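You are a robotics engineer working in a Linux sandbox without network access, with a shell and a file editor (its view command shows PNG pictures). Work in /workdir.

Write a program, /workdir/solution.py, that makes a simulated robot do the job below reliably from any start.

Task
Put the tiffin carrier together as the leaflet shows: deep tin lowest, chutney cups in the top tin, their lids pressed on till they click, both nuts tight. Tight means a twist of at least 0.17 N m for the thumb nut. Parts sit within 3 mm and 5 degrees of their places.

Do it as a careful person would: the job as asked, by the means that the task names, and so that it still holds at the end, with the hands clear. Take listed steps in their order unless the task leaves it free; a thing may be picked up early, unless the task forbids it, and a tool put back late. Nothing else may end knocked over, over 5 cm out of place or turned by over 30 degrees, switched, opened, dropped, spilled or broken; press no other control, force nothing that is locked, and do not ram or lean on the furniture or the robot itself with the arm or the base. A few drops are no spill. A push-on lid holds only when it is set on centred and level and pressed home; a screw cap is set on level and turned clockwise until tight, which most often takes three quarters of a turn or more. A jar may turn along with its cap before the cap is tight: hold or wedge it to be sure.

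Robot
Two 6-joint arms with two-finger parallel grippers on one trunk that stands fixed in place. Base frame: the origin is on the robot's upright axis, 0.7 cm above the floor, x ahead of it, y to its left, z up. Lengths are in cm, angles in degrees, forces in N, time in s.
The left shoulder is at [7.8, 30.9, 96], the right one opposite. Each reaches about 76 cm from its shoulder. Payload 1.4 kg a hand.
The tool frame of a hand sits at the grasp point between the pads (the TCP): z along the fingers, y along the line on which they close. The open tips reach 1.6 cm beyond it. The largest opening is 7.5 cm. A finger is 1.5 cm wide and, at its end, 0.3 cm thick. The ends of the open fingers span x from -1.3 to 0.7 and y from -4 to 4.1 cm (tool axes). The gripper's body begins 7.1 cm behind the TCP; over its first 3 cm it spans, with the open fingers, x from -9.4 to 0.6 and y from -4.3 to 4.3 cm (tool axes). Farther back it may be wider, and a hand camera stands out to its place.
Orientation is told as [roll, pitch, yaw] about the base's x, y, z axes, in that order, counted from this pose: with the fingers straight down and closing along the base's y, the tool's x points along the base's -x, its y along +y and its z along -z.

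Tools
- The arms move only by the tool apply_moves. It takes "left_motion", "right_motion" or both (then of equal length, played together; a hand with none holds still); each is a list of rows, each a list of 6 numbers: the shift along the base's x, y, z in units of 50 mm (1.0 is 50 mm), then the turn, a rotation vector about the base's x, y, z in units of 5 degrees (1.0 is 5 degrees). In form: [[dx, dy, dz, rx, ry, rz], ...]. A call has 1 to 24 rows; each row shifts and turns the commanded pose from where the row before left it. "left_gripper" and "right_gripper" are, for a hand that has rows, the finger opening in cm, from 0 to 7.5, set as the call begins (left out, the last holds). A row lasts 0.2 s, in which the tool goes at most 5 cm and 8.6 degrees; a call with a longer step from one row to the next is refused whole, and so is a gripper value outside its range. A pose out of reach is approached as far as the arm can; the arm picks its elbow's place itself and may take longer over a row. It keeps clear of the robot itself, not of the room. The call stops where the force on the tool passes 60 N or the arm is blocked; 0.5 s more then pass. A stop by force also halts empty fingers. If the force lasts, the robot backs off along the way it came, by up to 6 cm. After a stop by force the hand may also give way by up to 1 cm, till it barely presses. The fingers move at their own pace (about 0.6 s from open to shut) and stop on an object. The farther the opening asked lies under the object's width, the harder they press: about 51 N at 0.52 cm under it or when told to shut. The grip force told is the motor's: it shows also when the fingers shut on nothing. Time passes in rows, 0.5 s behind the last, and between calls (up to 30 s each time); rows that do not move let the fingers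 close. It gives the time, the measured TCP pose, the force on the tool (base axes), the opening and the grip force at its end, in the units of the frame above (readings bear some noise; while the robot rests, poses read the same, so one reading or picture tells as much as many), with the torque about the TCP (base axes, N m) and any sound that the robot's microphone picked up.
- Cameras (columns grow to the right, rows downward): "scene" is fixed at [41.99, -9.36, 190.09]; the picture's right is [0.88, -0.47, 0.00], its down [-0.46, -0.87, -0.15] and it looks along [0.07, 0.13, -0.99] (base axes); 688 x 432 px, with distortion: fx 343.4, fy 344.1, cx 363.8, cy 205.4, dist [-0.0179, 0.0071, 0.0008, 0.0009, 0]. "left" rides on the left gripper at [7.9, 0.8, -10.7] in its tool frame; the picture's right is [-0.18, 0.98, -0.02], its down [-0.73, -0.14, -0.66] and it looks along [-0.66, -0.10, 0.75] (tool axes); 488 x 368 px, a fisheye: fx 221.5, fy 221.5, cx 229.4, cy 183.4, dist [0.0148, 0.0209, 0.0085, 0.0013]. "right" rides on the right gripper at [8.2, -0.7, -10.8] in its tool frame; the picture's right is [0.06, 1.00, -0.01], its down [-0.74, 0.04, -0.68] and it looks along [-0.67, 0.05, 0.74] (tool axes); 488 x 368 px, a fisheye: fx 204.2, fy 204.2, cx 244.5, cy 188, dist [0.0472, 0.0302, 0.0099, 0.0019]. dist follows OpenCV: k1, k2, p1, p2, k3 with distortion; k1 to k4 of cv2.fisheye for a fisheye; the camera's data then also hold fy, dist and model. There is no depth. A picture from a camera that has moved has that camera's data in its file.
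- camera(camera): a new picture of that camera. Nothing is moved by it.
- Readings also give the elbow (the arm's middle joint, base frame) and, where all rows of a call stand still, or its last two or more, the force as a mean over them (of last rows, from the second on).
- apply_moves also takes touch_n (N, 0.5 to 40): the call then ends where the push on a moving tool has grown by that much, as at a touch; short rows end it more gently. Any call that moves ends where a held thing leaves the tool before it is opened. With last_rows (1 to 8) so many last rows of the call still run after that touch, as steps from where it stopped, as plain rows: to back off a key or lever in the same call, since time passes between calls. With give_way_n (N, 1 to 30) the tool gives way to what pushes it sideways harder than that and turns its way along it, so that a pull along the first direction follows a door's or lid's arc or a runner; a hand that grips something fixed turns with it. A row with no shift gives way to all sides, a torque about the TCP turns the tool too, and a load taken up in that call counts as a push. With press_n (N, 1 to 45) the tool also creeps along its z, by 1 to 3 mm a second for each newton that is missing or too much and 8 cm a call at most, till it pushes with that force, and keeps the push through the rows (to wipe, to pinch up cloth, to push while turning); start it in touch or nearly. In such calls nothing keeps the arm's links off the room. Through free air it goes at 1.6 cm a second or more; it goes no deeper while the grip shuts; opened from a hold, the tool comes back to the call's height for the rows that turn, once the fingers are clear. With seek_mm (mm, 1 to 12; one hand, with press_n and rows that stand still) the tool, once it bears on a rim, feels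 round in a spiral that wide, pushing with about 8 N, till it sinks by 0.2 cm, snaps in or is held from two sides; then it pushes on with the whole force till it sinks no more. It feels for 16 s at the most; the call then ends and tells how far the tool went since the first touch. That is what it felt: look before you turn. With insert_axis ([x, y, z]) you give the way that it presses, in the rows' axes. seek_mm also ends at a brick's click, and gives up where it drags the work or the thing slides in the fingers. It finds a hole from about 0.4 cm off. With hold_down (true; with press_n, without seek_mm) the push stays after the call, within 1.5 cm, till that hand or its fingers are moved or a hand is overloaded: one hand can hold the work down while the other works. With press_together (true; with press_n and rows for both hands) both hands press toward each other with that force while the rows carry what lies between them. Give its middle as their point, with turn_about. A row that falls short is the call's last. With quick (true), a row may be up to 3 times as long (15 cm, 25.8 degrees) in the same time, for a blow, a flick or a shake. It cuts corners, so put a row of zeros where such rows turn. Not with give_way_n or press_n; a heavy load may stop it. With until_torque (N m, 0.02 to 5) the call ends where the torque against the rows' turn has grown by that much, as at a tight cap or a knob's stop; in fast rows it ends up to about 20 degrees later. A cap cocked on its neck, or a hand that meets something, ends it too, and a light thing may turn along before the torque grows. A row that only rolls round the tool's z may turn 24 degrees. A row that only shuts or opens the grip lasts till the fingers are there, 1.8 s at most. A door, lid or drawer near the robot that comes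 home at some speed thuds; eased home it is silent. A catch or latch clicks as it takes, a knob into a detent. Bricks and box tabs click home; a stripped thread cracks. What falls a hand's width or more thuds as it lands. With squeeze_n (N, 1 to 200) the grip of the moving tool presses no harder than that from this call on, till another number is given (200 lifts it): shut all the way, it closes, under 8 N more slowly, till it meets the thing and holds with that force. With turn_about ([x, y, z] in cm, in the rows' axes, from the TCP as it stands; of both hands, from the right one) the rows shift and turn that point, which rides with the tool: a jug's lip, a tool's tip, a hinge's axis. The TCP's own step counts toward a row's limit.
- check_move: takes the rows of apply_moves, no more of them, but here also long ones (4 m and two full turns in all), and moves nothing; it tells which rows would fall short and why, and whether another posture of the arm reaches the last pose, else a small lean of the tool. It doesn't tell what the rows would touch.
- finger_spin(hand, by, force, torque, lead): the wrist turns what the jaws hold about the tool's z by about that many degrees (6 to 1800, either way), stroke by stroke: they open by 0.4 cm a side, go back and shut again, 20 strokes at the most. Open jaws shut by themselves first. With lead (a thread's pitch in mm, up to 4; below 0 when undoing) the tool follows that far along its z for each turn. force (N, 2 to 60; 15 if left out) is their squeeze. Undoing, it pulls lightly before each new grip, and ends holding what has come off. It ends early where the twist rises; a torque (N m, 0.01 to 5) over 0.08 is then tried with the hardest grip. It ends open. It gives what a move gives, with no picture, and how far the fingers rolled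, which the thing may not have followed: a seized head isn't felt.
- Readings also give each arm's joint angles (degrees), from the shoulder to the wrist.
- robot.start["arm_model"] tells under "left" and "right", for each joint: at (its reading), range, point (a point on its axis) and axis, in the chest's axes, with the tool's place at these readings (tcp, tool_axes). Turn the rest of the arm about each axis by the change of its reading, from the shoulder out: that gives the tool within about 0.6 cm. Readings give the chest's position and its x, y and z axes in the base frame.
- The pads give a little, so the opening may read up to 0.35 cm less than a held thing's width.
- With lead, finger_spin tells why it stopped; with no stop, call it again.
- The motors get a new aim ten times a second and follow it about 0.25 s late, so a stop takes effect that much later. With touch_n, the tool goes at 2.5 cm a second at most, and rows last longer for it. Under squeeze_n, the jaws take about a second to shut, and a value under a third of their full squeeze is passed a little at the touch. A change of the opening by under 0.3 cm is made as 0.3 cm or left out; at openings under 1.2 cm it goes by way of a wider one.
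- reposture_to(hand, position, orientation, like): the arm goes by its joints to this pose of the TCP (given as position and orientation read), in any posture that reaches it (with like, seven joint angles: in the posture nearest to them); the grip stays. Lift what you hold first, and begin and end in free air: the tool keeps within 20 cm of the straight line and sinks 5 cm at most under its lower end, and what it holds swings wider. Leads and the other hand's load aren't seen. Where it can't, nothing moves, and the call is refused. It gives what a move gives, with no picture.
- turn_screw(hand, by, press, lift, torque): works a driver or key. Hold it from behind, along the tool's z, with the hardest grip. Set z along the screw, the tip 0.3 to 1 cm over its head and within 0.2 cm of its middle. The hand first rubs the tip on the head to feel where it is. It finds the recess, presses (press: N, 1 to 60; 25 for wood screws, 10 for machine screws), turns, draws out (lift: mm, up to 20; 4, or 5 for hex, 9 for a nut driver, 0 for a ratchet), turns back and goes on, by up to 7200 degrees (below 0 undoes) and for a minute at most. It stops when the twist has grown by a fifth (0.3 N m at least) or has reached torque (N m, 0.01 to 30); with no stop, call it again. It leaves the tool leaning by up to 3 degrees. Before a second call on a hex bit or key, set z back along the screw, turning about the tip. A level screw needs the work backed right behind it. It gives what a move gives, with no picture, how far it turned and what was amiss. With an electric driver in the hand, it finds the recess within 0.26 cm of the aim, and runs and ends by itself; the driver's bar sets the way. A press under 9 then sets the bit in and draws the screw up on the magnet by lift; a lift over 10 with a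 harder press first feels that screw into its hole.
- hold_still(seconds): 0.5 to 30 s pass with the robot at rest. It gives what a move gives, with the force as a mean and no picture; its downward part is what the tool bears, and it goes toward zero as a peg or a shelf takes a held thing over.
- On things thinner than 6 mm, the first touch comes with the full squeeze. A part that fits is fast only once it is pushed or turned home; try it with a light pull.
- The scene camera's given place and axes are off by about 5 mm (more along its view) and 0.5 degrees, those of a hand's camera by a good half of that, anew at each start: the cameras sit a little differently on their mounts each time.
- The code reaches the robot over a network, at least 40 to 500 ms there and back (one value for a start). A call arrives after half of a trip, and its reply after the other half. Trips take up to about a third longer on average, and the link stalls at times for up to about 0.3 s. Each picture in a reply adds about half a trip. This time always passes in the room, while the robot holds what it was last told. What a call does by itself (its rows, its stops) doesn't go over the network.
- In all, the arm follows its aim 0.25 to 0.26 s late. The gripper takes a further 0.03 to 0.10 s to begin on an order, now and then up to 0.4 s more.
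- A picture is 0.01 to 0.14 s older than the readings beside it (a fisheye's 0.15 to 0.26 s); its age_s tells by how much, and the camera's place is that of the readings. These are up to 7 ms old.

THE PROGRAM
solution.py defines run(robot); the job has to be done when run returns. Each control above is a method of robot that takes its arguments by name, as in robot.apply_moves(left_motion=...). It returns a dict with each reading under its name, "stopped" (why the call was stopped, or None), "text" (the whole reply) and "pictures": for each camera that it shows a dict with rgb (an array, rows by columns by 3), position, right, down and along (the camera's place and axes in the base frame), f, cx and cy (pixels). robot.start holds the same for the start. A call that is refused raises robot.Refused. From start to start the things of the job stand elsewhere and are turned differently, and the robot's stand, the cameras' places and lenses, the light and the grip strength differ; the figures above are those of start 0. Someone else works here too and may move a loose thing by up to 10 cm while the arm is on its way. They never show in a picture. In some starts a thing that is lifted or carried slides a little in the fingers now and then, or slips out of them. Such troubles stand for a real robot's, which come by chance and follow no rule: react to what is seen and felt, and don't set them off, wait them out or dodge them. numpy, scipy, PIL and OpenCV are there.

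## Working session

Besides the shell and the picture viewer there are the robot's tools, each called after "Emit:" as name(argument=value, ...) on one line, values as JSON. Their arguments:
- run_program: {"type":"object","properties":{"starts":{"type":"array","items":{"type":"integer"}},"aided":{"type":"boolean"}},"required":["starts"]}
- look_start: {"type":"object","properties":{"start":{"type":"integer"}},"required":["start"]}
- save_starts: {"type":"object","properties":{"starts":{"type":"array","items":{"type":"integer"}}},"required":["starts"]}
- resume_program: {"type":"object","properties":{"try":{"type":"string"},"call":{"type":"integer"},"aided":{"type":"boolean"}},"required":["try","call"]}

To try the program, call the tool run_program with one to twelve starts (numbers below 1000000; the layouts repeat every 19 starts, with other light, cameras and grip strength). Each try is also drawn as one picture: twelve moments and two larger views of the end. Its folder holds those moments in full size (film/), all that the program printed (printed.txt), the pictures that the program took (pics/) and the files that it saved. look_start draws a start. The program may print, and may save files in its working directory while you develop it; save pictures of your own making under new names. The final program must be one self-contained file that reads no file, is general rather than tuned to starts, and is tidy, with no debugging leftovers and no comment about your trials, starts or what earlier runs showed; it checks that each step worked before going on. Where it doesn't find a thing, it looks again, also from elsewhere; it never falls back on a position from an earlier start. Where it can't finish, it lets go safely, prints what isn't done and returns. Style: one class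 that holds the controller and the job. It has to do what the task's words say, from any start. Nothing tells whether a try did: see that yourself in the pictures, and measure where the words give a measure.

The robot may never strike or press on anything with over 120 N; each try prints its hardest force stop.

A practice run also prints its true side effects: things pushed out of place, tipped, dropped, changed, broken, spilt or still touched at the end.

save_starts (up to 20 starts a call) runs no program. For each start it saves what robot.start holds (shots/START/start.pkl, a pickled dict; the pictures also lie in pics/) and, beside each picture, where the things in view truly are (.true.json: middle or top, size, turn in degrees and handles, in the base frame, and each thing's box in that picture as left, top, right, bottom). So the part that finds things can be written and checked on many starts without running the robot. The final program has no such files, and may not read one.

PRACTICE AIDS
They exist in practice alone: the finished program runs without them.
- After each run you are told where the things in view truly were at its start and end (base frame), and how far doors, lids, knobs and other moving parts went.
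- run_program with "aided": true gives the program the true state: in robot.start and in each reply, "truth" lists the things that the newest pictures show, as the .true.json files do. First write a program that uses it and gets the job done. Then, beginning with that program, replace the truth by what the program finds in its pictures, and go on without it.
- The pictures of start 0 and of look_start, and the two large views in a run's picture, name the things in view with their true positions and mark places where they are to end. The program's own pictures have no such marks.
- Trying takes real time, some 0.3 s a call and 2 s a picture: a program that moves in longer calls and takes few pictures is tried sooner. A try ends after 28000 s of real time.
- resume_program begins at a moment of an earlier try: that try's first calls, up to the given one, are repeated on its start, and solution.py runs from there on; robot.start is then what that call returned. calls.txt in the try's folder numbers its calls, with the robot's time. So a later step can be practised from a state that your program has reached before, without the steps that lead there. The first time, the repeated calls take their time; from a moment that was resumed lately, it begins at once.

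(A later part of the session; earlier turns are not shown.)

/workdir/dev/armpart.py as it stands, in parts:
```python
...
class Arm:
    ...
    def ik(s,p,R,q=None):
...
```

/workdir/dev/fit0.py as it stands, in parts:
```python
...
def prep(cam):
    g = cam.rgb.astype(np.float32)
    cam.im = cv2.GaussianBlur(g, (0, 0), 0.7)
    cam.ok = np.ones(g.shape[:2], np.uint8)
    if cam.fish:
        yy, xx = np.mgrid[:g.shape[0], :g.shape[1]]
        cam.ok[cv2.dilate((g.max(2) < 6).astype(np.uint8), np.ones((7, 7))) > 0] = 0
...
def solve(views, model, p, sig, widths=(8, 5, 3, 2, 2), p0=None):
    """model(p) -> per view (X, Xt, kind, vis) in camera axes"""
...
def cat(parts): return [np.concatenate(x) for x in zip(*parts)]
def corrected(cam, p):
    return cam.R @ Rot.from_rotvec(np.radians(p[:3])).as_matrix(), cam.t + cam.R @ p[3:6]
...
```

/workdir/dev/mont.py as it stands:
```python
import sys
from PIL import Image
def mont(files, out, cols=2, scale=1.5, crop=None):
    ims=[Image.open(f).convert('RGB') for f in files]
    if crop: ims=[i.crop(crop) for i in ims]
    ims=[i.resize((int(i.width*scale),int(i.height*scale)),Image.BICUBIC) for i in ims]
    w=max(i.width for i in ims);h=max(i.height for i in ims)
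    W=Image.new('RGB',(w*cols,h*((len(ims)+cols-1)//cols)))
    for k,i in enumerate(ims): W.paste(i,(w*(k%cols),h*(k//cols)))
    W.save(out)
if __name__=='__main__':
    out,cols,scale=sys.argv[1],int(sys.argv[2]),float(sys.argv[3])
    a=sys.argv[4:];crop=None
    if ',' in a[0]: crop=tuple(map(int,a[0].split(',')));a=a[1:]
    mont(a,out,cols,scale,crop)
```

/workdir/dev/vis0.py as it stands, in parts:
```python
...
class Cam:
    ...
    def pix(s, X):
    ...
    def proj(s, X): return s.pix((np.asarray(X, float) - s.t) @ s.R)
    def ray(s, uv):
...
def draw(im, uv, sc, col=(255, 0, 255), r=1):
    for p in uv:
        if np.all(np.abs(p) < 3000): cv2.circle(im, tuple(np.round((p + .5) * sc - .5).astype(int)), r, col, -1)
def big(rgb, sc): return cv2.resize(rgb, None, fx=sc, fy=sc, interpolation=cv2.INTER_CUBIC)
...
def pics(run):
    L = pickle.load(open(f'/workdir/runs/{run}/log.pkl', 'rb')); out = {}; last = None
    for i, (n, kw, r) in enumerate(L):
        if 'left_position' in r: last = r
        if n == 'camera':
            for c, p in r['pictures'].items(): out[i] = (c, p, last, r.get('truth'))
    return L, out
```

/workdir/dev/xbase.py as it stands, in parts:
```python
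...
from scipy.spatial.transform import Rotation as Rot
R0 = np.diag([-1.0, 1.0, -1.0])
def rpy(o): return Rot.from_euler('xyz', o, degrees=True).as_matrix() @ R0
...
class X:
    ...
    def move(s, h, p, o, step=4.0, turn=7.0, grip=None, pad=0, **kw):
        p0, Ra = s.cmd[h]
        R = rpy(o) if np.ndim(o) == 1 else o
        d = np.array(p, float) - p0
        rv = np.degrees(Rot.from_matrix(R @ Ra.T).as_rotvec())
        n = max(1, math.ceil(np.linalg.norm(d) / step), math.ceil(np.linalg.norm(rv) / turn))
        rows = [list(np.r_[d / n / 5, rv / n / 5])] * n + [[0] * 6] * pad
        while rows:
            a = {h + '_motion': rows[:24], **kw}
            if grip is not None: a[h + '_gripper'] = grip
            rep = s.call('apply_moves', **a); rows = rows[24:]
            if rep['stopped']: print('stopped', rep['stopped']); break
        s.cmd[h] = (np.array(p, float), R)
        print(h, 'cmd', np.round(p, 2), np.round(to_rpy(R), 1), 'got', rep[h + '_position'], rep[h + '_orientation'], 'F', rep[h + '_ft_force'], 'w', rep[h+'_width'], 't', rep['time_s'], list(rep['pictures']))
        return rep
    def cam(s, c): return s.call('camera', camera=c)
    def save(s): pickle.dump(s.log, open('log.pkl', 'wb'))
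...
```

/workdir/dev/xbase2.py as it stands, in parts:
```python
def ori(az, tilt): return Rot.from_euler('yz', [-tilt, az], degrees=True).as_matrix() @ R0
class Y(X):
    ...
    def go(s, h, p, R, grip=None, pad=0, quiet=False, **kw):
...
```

View /workdir/v/a.png

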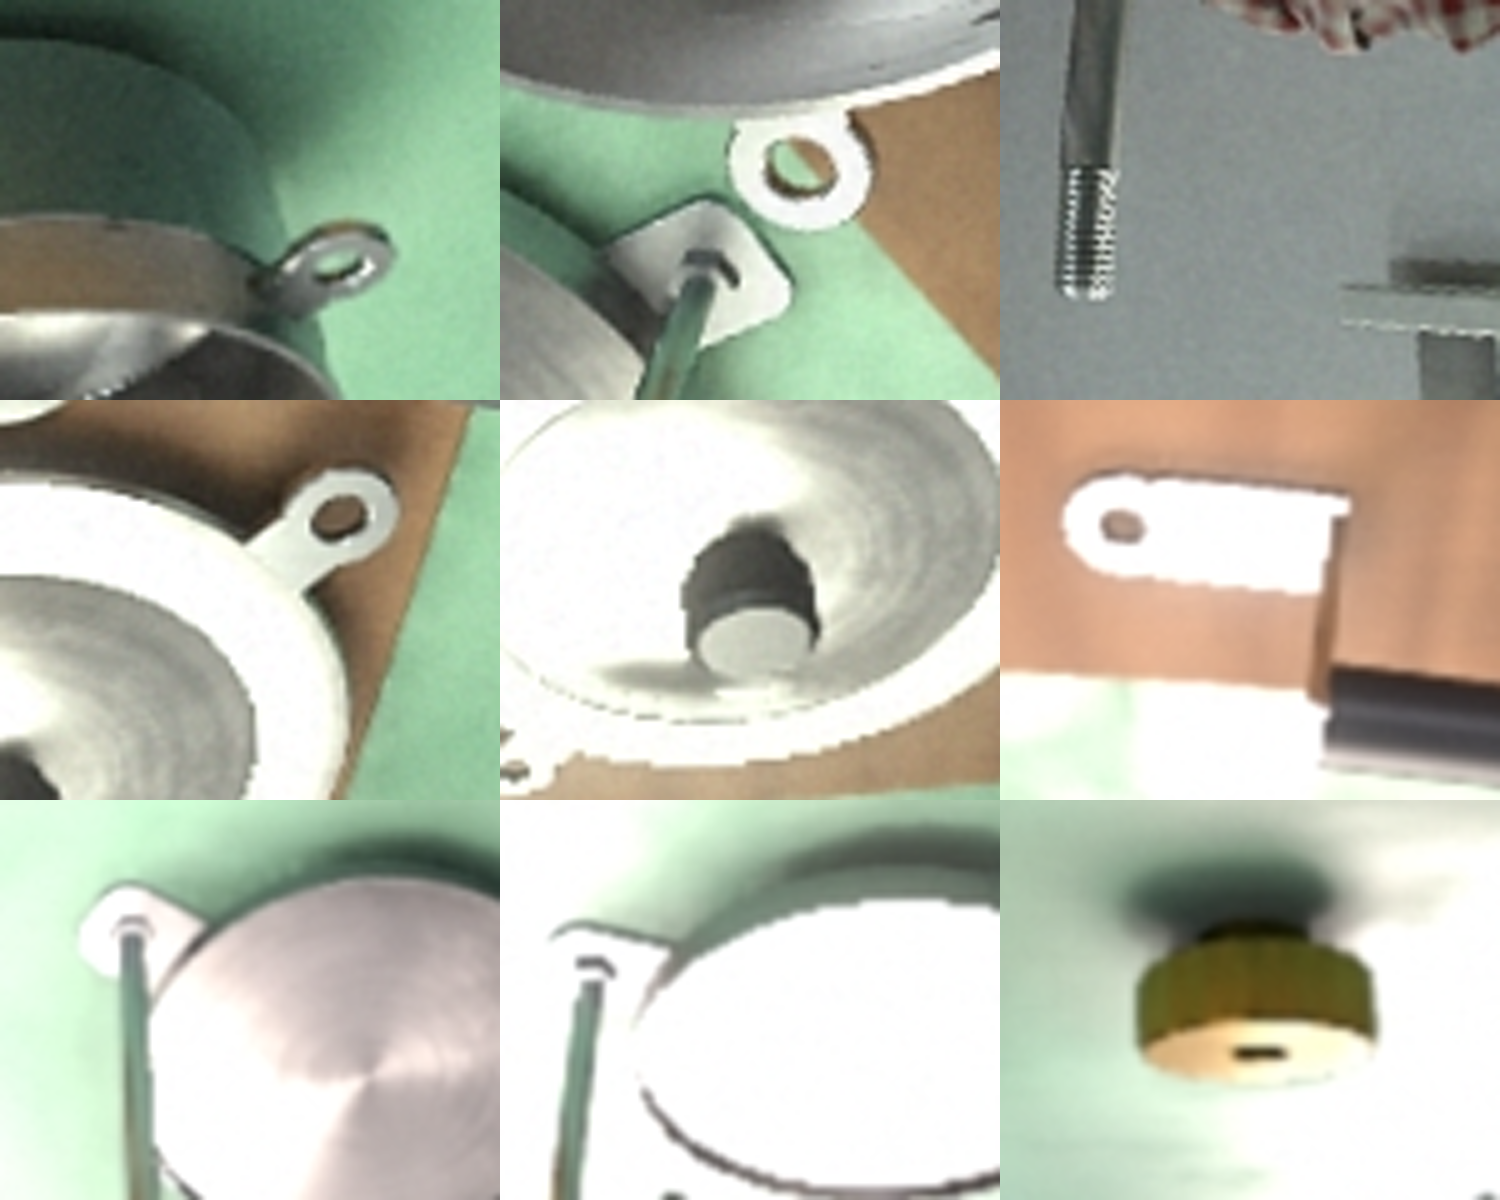

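```bash
cd /workdir/dev; sed -i "s/^        print(h, 'cmd'/        if VERB: print(h, 'cmd'/" xbase.py; sed -i 's/^R0 = np.diag/VERB = False\nR0 = np.diag/' xbase.py
cat > x3.py <<'EOF'
def run(robot):
    x = Y(robot); T = x.T
    rng = np.random.default_rng(int(T['tiffin frame'][0]['centre'][0] * 10))
    park = {'left': ([22, 50, 100], ori(40, 0)), 'right': ([22, -50, 100], ori(-40, 0))}
    for h in park: x.go(h, *park[h])
    x.cam('scene')
    for h, sg in (('left', 1), ('right', -1)):
        n = 0
        while n < 16:
            az = sg * rng.uniform(-45, 10); r = rng.uniform(28, 56); p = np.array([6 + r * math.cos(math.radians(az)), sg * 30 + r * math.sin(math.radians(az)), rng.uniform(94, 99)])
            R = Rot.from_euler('z', az + rng.uniform(-75, 75), degrees=True).as_matrix() @ Rot.from_euler('xy', [rng.uniform(-15, 15), -rng.uniform(-15, 30)], degrees=True).as_matrix() @ R0
            if p[0] < 36: continue
            q, ok = x.arm[h].ik(p, R, x.q(h))
            if not ok or q[3] > 84 or q[2] < 30: continue
            if x.go(h, p, R, pad=1, grip=[7.5, 4, 0, 2][n % 4]) is None: continue
            x.cam(h); n += 1
        x.go(h, [34, sg * 35, 100], ori(0, 5)); x.go(h, *park[h], grip=7.5)
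    x.go('right', [32, -25, 105], ori(40, 20)); x.go('right', [32, -15, 112], ori(90, 35))
    x.go('left', [34, 20, 97], ori(-20, 0))
    for a, g in ((0, 7.5), (0, 0), (-90, 0), (-90, 7.5), (-45, 7.5), (50, 7.5)):
        x.go('left', [34, 3, 97], ori(a, 0), grip=g, pad=3); x.cam('right')
    x.save()
EOF
cat xbase.py armpart.py xbase2.py x3.py > ../solution.py
```

```text
(no output)
```

Emit:
run_program(starts=[0,7,10], aided=true)

```text
start 0: the program ran to its end; ended at 121 s after 85 calls; force stops 0; side effects: none; picture: runs/005_start0/film.png
truly, at the start (base frame, cm): tiffin frame middle [59.6, -3.3, 81.5], turned -103.0 degrees; deep tiffin tin middle [52.1, 32.5, 76.9], turned -72.0 degrees; shallow tiffin tin middle [53.7, 17.7, 76.1], turned -2.0 degrees; top tiffin tin middle [69.4, 14.0, 76.7], turned -49.0 degrees; tiffin lid middle [71.3, 32.0, 75.4], turned 124.0 degrees; tiffin handle middle [66.0, -29.2, 76.6], turned 89.0 degrees; chutney cup middle [48.9, -29.3, 75.7], turned 32.0 degrees; chutney cup middle [41.0, -32.8, 74.9], turned 67.0 degrees; chutney cup middle [48.3, -3.1, 74.9], turned -180.0 degrees; cup lid middle [50.8, -18.9, 74.6], turned 63.0 degrees; cup lid middle [55.4, -27.7, 74.6], turned -107.0 degrees; cup lid middle [50.3, -35.1, 74.6], turned 90.0 degrees; thumb nut middle [42.4, -10.8, 74.0], turned -60.0 degrees; thumb nut middle [54.2, -43.8, 74.0], turned -149.0 degrees; cup board middle [57.9, -26.2, 73.7], turned -94.0 degrees
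truly, at the end (base frame, cm): tiffin frame middle [59.6, -3.3, 81.5], turned -103.0 degrees; deep tiffin tin middle [52.1, 32.5, 76.9], turned -72.0 degrees; shallow tiffin tin middle [53.7, 17.7, 76.1], turned -2.0 degrees; top tiffin tin middle [69.4, 14.0, 76.7], turned -49.0 degrees; tiffin lid middle [71.3, 32.0, 75.4], turned 124.0 degrees; tiffin handle middle [66.0, -29.2, 76.6], turned 89.0 degrees; chutney cup middle [48.9, -29.3, 75.7], turned 32.0 degrees; chutney cup middle [41.0, -32.8, 74.9], turned 67.0 degrees; chutney cup middle [48.3, -3.1, 74.9], turned -180.0 degrees; cup lid middle [50.8, -18.9, 74.6], turned 63.0 degrees; cup lid middle [55.4, -27.7, 74.6], turned -107.0 degrees; cup lid middle [50.3, -35.1, 74.6], turned 90.0 degrees; thumb nut middle [42.4, -10.8, 74.0], turned -60.0 degrees; thumb nut middle [54.2, -43.8, 74.0], turned -149.0 degrees; cup board middle [57.9, -26.2, 73.7], turned -94.0 degrees; tin board middle [61.9, 22.7, 73.7], turned -94.0 degrees
UNREACHABLE right [ 32. -15. 112.] 7 8 [ 18.   2.  72.  88.  60. -62.]

start 7: the program ran to its end; ended at 128 s after 85 calls; force stops 0; side effects: none; picture: runs/005_start7/film.png
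truly, at the start (base frame, cm): tiffin frame middle [55.0, -11.6, 82.0], turned -119.0 degrees; deep tiffin tin middle [50.1, 8.8, 77.5], turned 134.0 degrees; shallow tiffin tin middle [71.0, 22.1, 76.6], turned -38.0 degrees; top tiffin tin middle [66.4, 3.9, 77.2], turned -63.0 degrees; tiffin lid middle [54.1, 26.8, 75.9], turned -54.0 degrees; tiffin handle middle [57.7, -39.5, 77.1], turned 82.0 degrees; chutney cup middle [41.2, -16.0, 75.4], turned -119.0 degrees; chutney cup middle [32.5, -23.2, 75.4], turned -139.0 degrees; chutney cup middle [33.2, -40.1, 76.2], turned 33.0 degrees; cup lid middle [54.7, -29.4, 75.0], turned 6.0 degrees; cup lid middle [47.3, -33.2, 75.0], turned -68.0 degrees; cup lid middle [44.4, -9.0, 74.2], turned -34.0 degrees; thumb nut middle [45.0, -44.7, 75.3], turned 56.0 degrees; thumb nut middle [42.2, -55.1, 74.5], turned 53.0 degrees; cup board middle [48.3, -35.1, 74.2], turned -104.0 degrees; tin board middle [61.1, 14.2, 74.2], turned -108.0 degrees
truly, at the end (base frame, cm): tiffin frame middle [55.0, -11.6, 82.0], turned -119.0 degrees; deep tiffin tin middle [50.1, 8.8, 77.5], turned 134.0 degrees; shallow tiffin tin middle [71.0, 22.1, 76.6], turned -38.0 degrees; top tiffin tin middle [66.4, 3.9, 77.2], turned -63.0 degrees; tiffin lid middle [54.1, 26.8, 75.9], turned -54.0 degrees; tiffin handle middle [57.7, -39.5, 77.1], turned 82.0 degrees; chutney cup middle [41.2, -16.0, 75.4], turned -119.0 degrees; chutney cup middle [32.5, -23.2, 75.4], turned -139.0 degrees; chutney cup middle [33.2, -40.1, 76.2], turned 33.0 degrees; cup lid middle [54.7, -29.4, 75.0], turned 6.0 degrees; cup lid middle [47.3, -33.2, 75.0], turned -68.0 degrees; cup lid middle [44.4, -9.0, 74.2], turned -34.0 degrees; thumb nut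 middle [45.0, -44.7, 75.3], turned 56.0 degrees; thumb nut middle [42.2, -55.1, 74.5], turned 53.0 degrees; cup board middle [48.3, -35.1, 74.2], turned -104.0 degrees; tin board middle [61.1, 14.2, 74.2], turned -108.0 degrees
UNREACHABLE right [ 32. -15. 112.] 7 8 [ 18.   2.  72.  88.  60. -62.]

start 10: the program ran to its end; ended at 135 s after 85 calls; force stops 0; side effects: none; picture: runs/005_start10/film.png
truly, at the start (base frame, cm): tiffin frame middle [55.7, -0.4, 81.6], turned -103.0 degrees; deep tiffin tin middle [44.7, 32.2, 77.4], turned -3.0 degrees; shallow tiffin tin middle [42.6, 18.3, 76.5], turned 150.0 degrees; top tiffin tin middle [60.2, 18.3, 77.1], turned -45.0 degrees; tiffin lid middle [60.1, 34.5, 75.9], turned 144.0 degrees; tiffin handle middle [62.8, -26.8, 77.1], turned 88.0 degrees; chutney cup middle [44.0, -34.9, 76.2], turned -105.0 degrees; chutney cup middle [41.6, 4.8, 75.4], turned 60.0 degrees; chutney cup middle [37.8, -30.8, 75.4], turned 80.0 degrees; cup lid middle [53.0, -14.8, 75.1], turned -52.0 degrees; cup lid middle [51.0, -26.6, 75.1], turned 67.0 degrees; cup lid middle [41.3, -7.3, 74.3], turned -71.0 degrees; thumb nut middle [56.8, -39.1, 74.6], turned 124.0 degrees; thumb nut middle [64.4, -7.7, 74.6], turned 17.0 degrees; cup board middle [53.5, -24.0, 74.3], turned -87.0 degrees; tin board middle [52.8, 25.7, 74.3], turned -90.0 degrees
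truly, at the end (base frame, cm): tiffin frame middle [55.7, -0.4, 81.6], turned -103.0 degrees; deep tiffin tin middle [44.7, 32.2, 77.4], turned -3.0 degrees; shallow tiffin tin middle [42.6, 18.3, 76.5], turned 150.0 degrees; top tiffin tin middle [60.2, 18.3, 77.1], turned -45.0 degrees; tiffin lid middle [60.1, 34.5, 75.9], turned 144.0 degrees; tiffin handle middle [62.8, -26.8, 77.1], turned 88.0 degrees; chutney cup middle [44.0, -34.9, 76.2], turned -105.0 degrees; chutney cup middle [41.6, 4.8, 75.4], turned 60.0 degrees; chutney cup middle [37.8, -30.8, 75.4], turned 80.0 degrees; cup lid middle [53.0, -14.8, 75.1], turned -52.0 degrees; cup lid middle [51.0, -26.6, 75.1], turned 67.0 degrees; cup lid middle [41.3, -7.3, 74.3], turned -71.0 degrees; thumb nut middle [56.8, -39.1, 74.6], turned 124.0 degrees; thumb nut middle [64.4, -7.7, 74.6], turned 17.0 degrees; tin board middle [52.8, 25.7, 74.3], turned -90.0 degrees; cup board middle [53.5, -24.0, 74.3], turned -87.0 degrees
UNREACHABLE right [ 32. -15. 112.] 7 8 [ 18.   2.  72.  88.  60. -62.]
```

```bash
cd /workdir/runs; ls; F=$(ls 007_start10/pics/*right.png | tail -6); python3 ../dev/mont.py ../v/a.png 2 1.5 $F
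```

```text
002_start2
003_start2
004_start2
005_start0
005_start10
005_start7ls: cannot access '007_start10/pics/*right.png': No such file or directory
Traceback (most recent call last):
  File "/workdir/runs/../dev/mont.py", line 14, in <module>
    if ',' in a[0]: crop=tuple(map(int,a[0].split(',')));a=a[1:]
              ~^^^
IndexError: list index out of range
```

```bash
cd /workdir/runs; F=$(ls 005_start10/pics/*right.png | tail -6 | head -2); G=$(ls 005_start10/pics/*left.png | head -5 | tail -4);  python3 ../dev/mont.py ../v/a.png 3 1.1 $F $G
```

```text
(no output)
```

View /workdir/v/a.png

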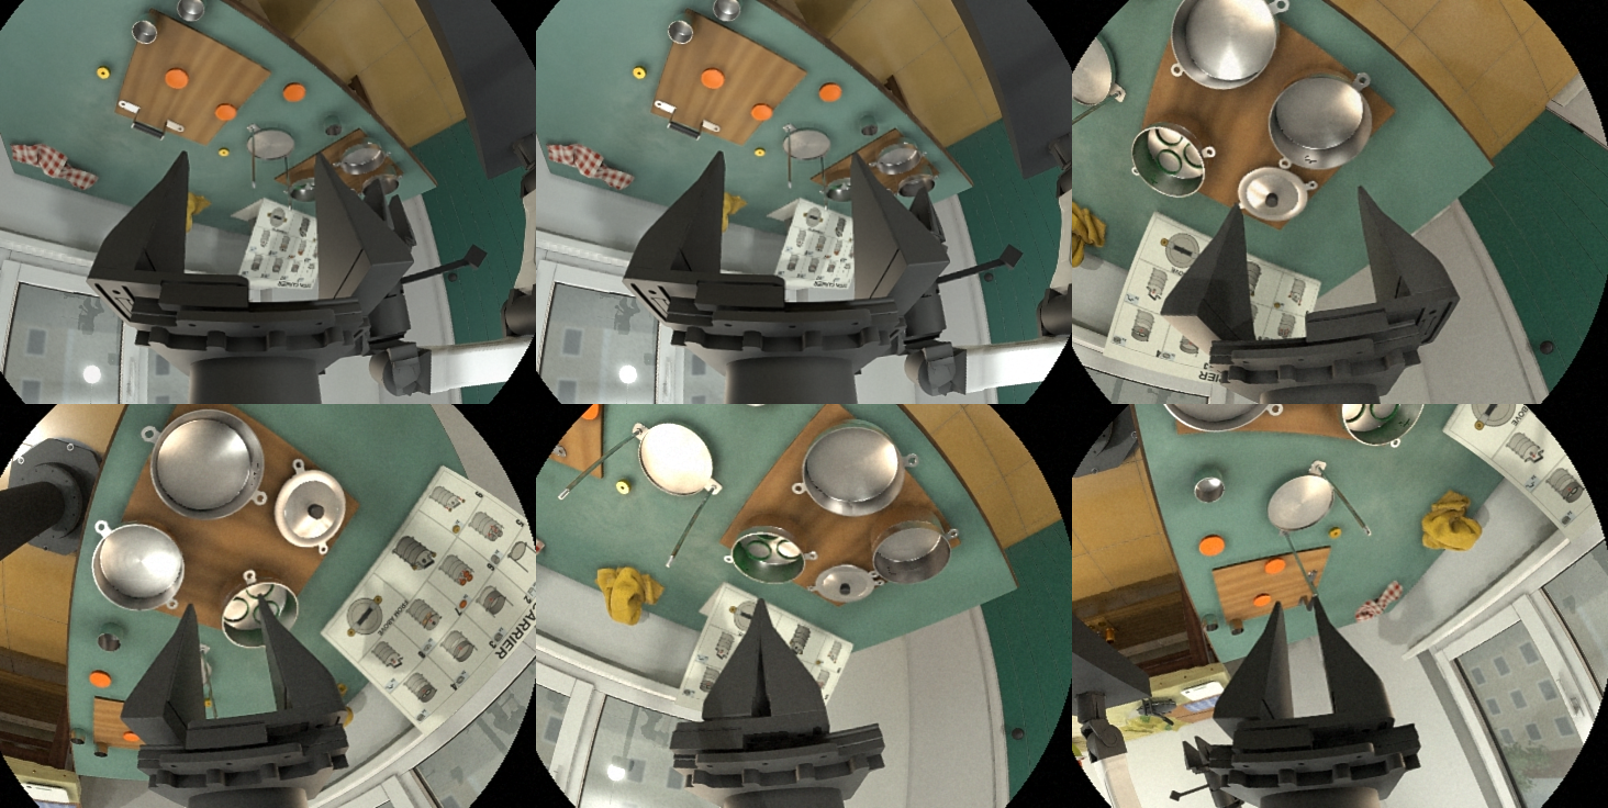

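```bash
cd /workdir/dev; cat > t4.py <<'EOF'
from vis0 import *
L,P=pics('005_start10')
ks=[k for k,v in P.items() if v[0]=='left'][:4]
ims=[]
for k in (ks[0],ks[2]):
    c,p,last,_=P[k]; print(k,last['left_width'])
    g=(255*(p['rgb']/255.)**.55).astype(np.uint8)
    im=big(np.ascontiguousarray(g[150:368,70:400]),4)
    for x in range(80,400,20): cv2.line(im,(int((x-70+.5)*4),0),(int((x-70+.5)*4),12),(255,0,0)); cv2.putText(im,str(x),(int((x-70)*4)-12,26),0,.45,(255,0,0))
    for y in range(160,368,20): cv2.line(im,(0,int((y-150+.5)*4)),(12,int((y-150+.5)*4)),(255,0,0)); cv2.putText(im,str(y),(14,int((y-150)*4)+6),0,.45,(255,0,0))
    ims.append(im)
save('../v/a.png',ims,1)
EOF
python3 t4.py
```

```text
5 7.5
9 0.0
```

View /workdir/v/a.png

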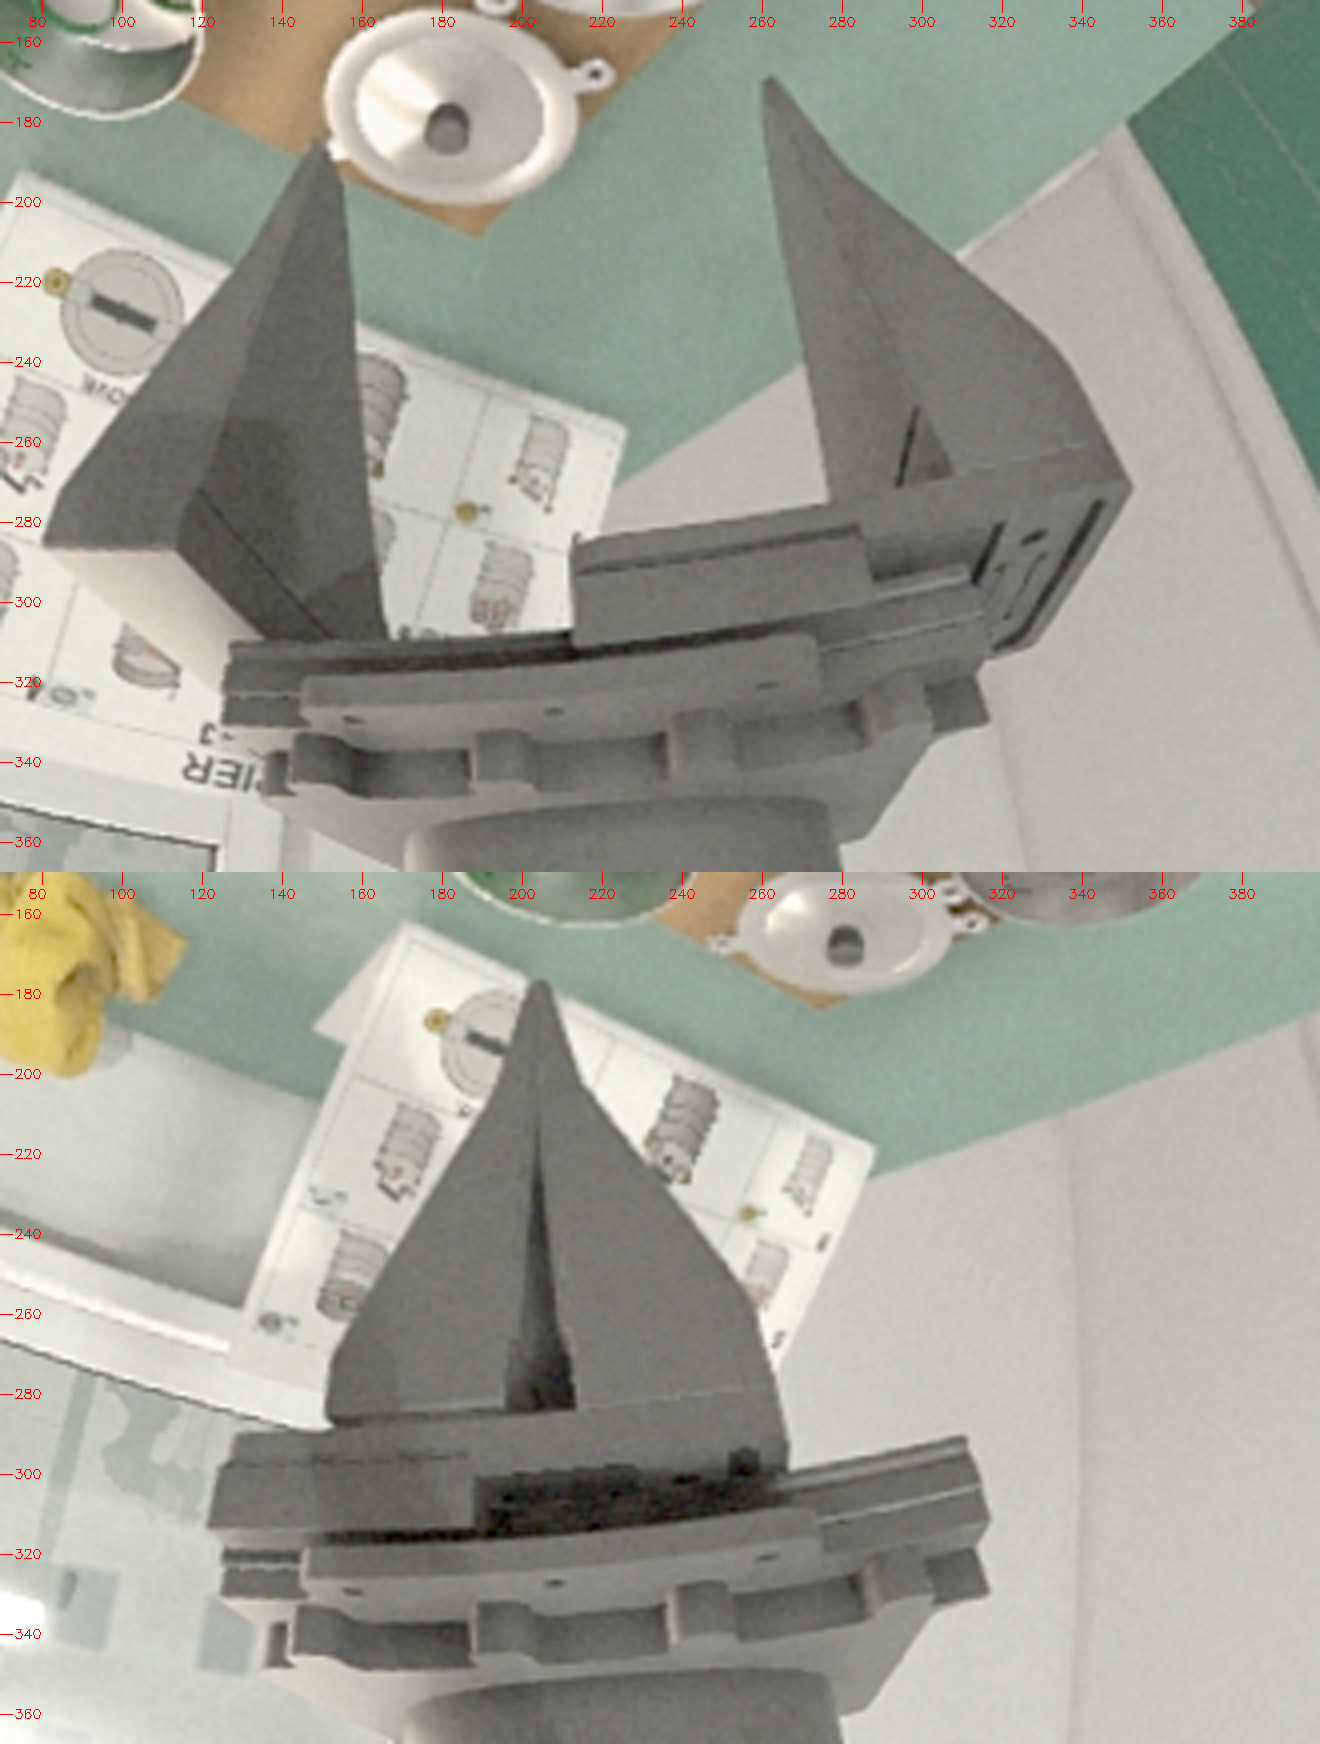

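```bash
cd /workdir/dev; cat > t5.py <<'EOF'
from fit0 import *
L,P=pics('005_start10')
def toolcam(p,last,c):
    cam=Cam(p); Rt=rpy(last[c+'_orientation']); pt=np.array(last[c+'_position'])
    cam.R=Rt.T@cam.R; cam.t=Rt.T@(cam.t-pt); return cam
c,p,last,_=P[5]; cam=toolcam(p,last,c); print(cam.t)
def tri(a,b,sg):
    a=np.array([70+a[0]/4-.5,150+a[1]/4-.5]); b=np.array([70+b[0]/4-.5,150+(b[1]-872)/4-.5])
    r=least_squares(lambda X:np.r_[cam.proj(X+[0,sg*3.75,0])-a,cam.proj(X)-b],[0,0,0]); return r.x.round(2),round(r.cost,2)
print('tipR',tri((769,78),(542,982),1),'tipL',tri((322,140),(539,982),-1))
print('k1R',tri((845,172),(583,1085),1))
print('k2R',tri((1050,340),(735,1275),1),'k2L',tri((60,495),(333,1358),-1))
print('cR',tri((1108,438),(778,1385),1),'cL',tri((45,543),(330,1420),-1))
print('innerL',tri((178,550),(505,1410),-1),'innerR',tri((955,472),(577,1408),1))
print('rack',tri((575,540),(235,1433),1))
for uv in [(385,635),(358,320),(343,165)]:
    d=cam.ray([70+uv[0]/4-.5,150+uv[1]/4-.5]); print('pad far edge',(cam.t+d*(-3.75-cam.t[1])/d[1]).round(2))
for uv in [(830,500),(800,360),(765,120)]:
    d=cam.ray([70+uv[0]/4-.5,150+uv[1]/4-.5]); print('pad far edge',(cam.t+d*(3.75-cam.t[1])/d[1]).round(2))
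for uv in [(230,645),(980,600),(225,722),(988,720),(305,680),(815,640),(410,850),(835,830)]:
    d=cam.ray([70+uv[0]/4-.5,150+uv[1]/4-.5]); print('x=.6',uv,(cam.t+d*(.6-cam.t[0])/d[0]).round(2), 'z=-7.1',(cam.t+d*(-7.1-cam.t[2])/d[2]).round(2))
EOF
python3 t5.py
```

```text
[  8.27224922   1.26921678 -10.8019249 ]
tipR (array([ 0.53, -0.18,  1.19]), np.float64(0.0)) tipL (array([ 0.6 , -0.23,  1.16]), np.float64(0.23))
k1R (array([ 0.44,  0.39, -1.39]), np.float64(0.12))
k2R (array([ 0.5 ,  1.92, -5.04]), np.float64(0.17)) k2L (array([ 0.67, -2.5 , -5.68]), np.float64(0.0))
cR (array([ 0.25,  2.15, -6.35]), np.float64(0.1)) cL (array([ 0.68, -2.43, -6.42]), np.float64(0.94))
innerL (array([ 0.57, -0.59, -6.41]), np.float64(0.21)) innerR (array([ 0.73,  0.16, -6.57]), np.float64(0.02))
rack (array([ 0.46, -3.65, -6.47]), np.float64(0.0))
pad far edge [-4.44 -3.75 -5.22]
pad far edge [-1.7  -3.75 -0.81]
pad far edge [ 0.1  -3.75  1.11]
pad far edge [-5.58  3.75 -3.07]
pad far edge [-4.81  3.75 -0.39]
pad far edge [-1.38  3.75  2.71]
x=.6 (230, 645) [ 0.6  -3.43 -7.52] z=-7.1 [-0.38 -4.03 -7.1 ]
x=.6 (980, 600) [ 0.6   3.76 -7.9 ] z=-7.1 [-1.52  4.45 -7.1 ]
x=.6 (225, 722) [ 0.6  -3.33 -8.34] z=-7.1 [-3.25 -5.64 -7.1 ]
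x=.6 (988, 720) [ 0.6   3.49 -9.02] z=-7.1 [-7.71  5.91 -7.1 ]
x=.6 (305, 680) [ 0.6  -2.54 -7.89] z=-7.1 [-1.47 -3.57 -7.1 ]
x=.6 (815, 640) [ 0.6   2.2  -7.94] z=-7.1 [-1.66  2.47 -7.1 ]
x=.6 (410, 850) [ 0.6  -1.42 -9.49] z=-7.1 [-13.42  -6.33  -7.1 ]
x=.6 (835, 830) [ 0.6   2.04 -9.66] z=-7.1 [-16.56   3.76  -7.1 ]
```

```bash
cd /workdir/dev; cat > t6.py <<'EOF'
from fit0 import *
def toolcam(p,last,c):
    cam=Cam(p); Rt=rpy(last[c+'_orientation']); pt=np.array(last[c+'_position'])
    cam.R=Rt.T@cam.R; cam.t=Rt.T@(cam.t-pt); prep(cam); cam.w=last[c+'_width']; return cam
V=[];grp=[]
for run in ('005_start0','005_start7','005_start10'):
    L,P=pics(run)
    for h in ('left','right'):
        for k in [k for k,v in P.items() if v[0]==h][:8]:
            V.append(toolcam(P[k][1],P[k][2],h)); grp.append(run+h)
for s in range(1,19):
    if s in (7,10): continue
    st=pickle.load(open(f'../shots/{s}/start.pkl','rb'))
    for h in ('left','right'): V.append(toolcam(st['pictures'][h],st,h)); grp.append(f'{s}{h}')
names=sorted(set(grp)); gi=[names.index(g) for g in grp]
G=np.array([.6,.12,1.3, .6,-1.4, 2.2,-5.3, 2.3,-6.4,  -.9,1.3,0, -5,-4.5,0, 0.25,0])
def seg(a,b,n,m=.08):
    a=np.array(a,float);b=np.array(b,float);X=a+np.linspace(m,1-m,n)[:,None]*(b-a); return X,X+(b-a)*.001,np.zeros(n,int)
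def finger(g,w,eye):
    parts=[];vis=[]
    for sg in (1,-1):
        v=[[g[0],sg*(w/2+g[1+2*i]),g[2+2*i]] for i in range(4)]
        for a,b,n in zip(v,v[1:],(10,12,2)): parts.append(seg(a,b,n)); vis+= [1]*n
        parts.append(seg([g[9],sg*(w/2+g[11]),g[10]],[g[12],sg*(w/2+g[14]),g[13]],16,.15)); vis+=[w>3.5 and w/2-sg*eye[1]>1]*16
        parts.append(seg([g[0],sg*(w/2),g[2]+g[16]],[g[0],sg*(w/2+g[15]*.5),g[2]+g[16]],2,.3)); vis+=[1]*2
    return cat(parts)+[np.array(vis,float)]
M=np.zeros((len(names),6))
def one(cam,g,m):
    X,Xt,k,vis=finger(g,cam.w,cam.t); R,t=corrected(cam,m); return (X-t)@R,(Xt-t)@R,k,vis
for it in range(3):
    for j in range(len(names)):
        vs=[v for v,i in zip(V,gi) if i==j]
        M[j],e,W,C=solve(vs,lambda m:[one(v,G,m) for v in vs],M[j],[.3]*3+[.3]*3,(10,6,4,3,2) if it==0 else (3,2),p0=np.zeros(6))
    n=len(G)
    sub=list(range(0,len(V)))
    p=np.r_[G,M.ravel()]
    p,e,W,C=solve(V,lambda p:[one(v,p[:n],p[n+6*i:n+6*i+6]) for v,i in zip(V,gi)],p,[.3,.2,.3,.3,1,.5,1,.5,0,.5,0,.1,1,0,.3,0,0]+[.1,.1,.1,.1,.1,.1]*len(names),(2,),p0=np.r_[G,0*M.ravel()])
    G=p[:n];M=p[n:].reshape(-1,6); print(G.round(2),np.median(np.abs(e[W>.5])).round(2),M.mean(0).round(2),M.std(0).round(2))
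ims=[]
for k in (0,2,9,20,50,61):
    im=big(V[k].rgb,3); X,_,_,vis=one(V[k],G,M[gi[k]]); draw(im,V[k].pix(X[vis>0]),3); ims.append(im[400:950,250:1150])
save('../v/a.png',ims,2)
pickle.dump((names,M),open('mounts.pkl','wb'))
EOF
time python3 t6.py
```

```text
[ 0.76  0.18  1.19  0.65 -1.44  2.22 -5.19  2.34 -6.4  -0.59  1.3  -0.07
 -5.45 -4.5   0.17  0.25  0.  ] 0.35 [ 0.  0.  0. -0. -0. -0.] [0.03 0.04 0.02 0.17 0.18 0.09]
[ 0.74  0.2   1.17  0.66 -1.41  2.22 -5.15  2.37 -6.4  -0.45  1.3  -0.1
 -5.62 -4.5   0.21  0.25  0.  ] 0.34 [ 0.    0.    0.01 -0.   -0.   -0.  ] [0.03 0.05 0.02 0.17 0.18 0.1 ]
[ 0.74  0.2   1.18  0.66 -1.4   2.22 -5.13  2.38 -6.4  -0.41  1.3  -0.1
 -5.68 -4.5   0.22  0.25  0.  ] 0.34 [ 0.  0.  0. -0. -0. -0.] [0.03 0.04 0.02 0.17 0.18 0.1 ]
real	0m13.218s
user	0m13.420s
sys	0m0.456s
```

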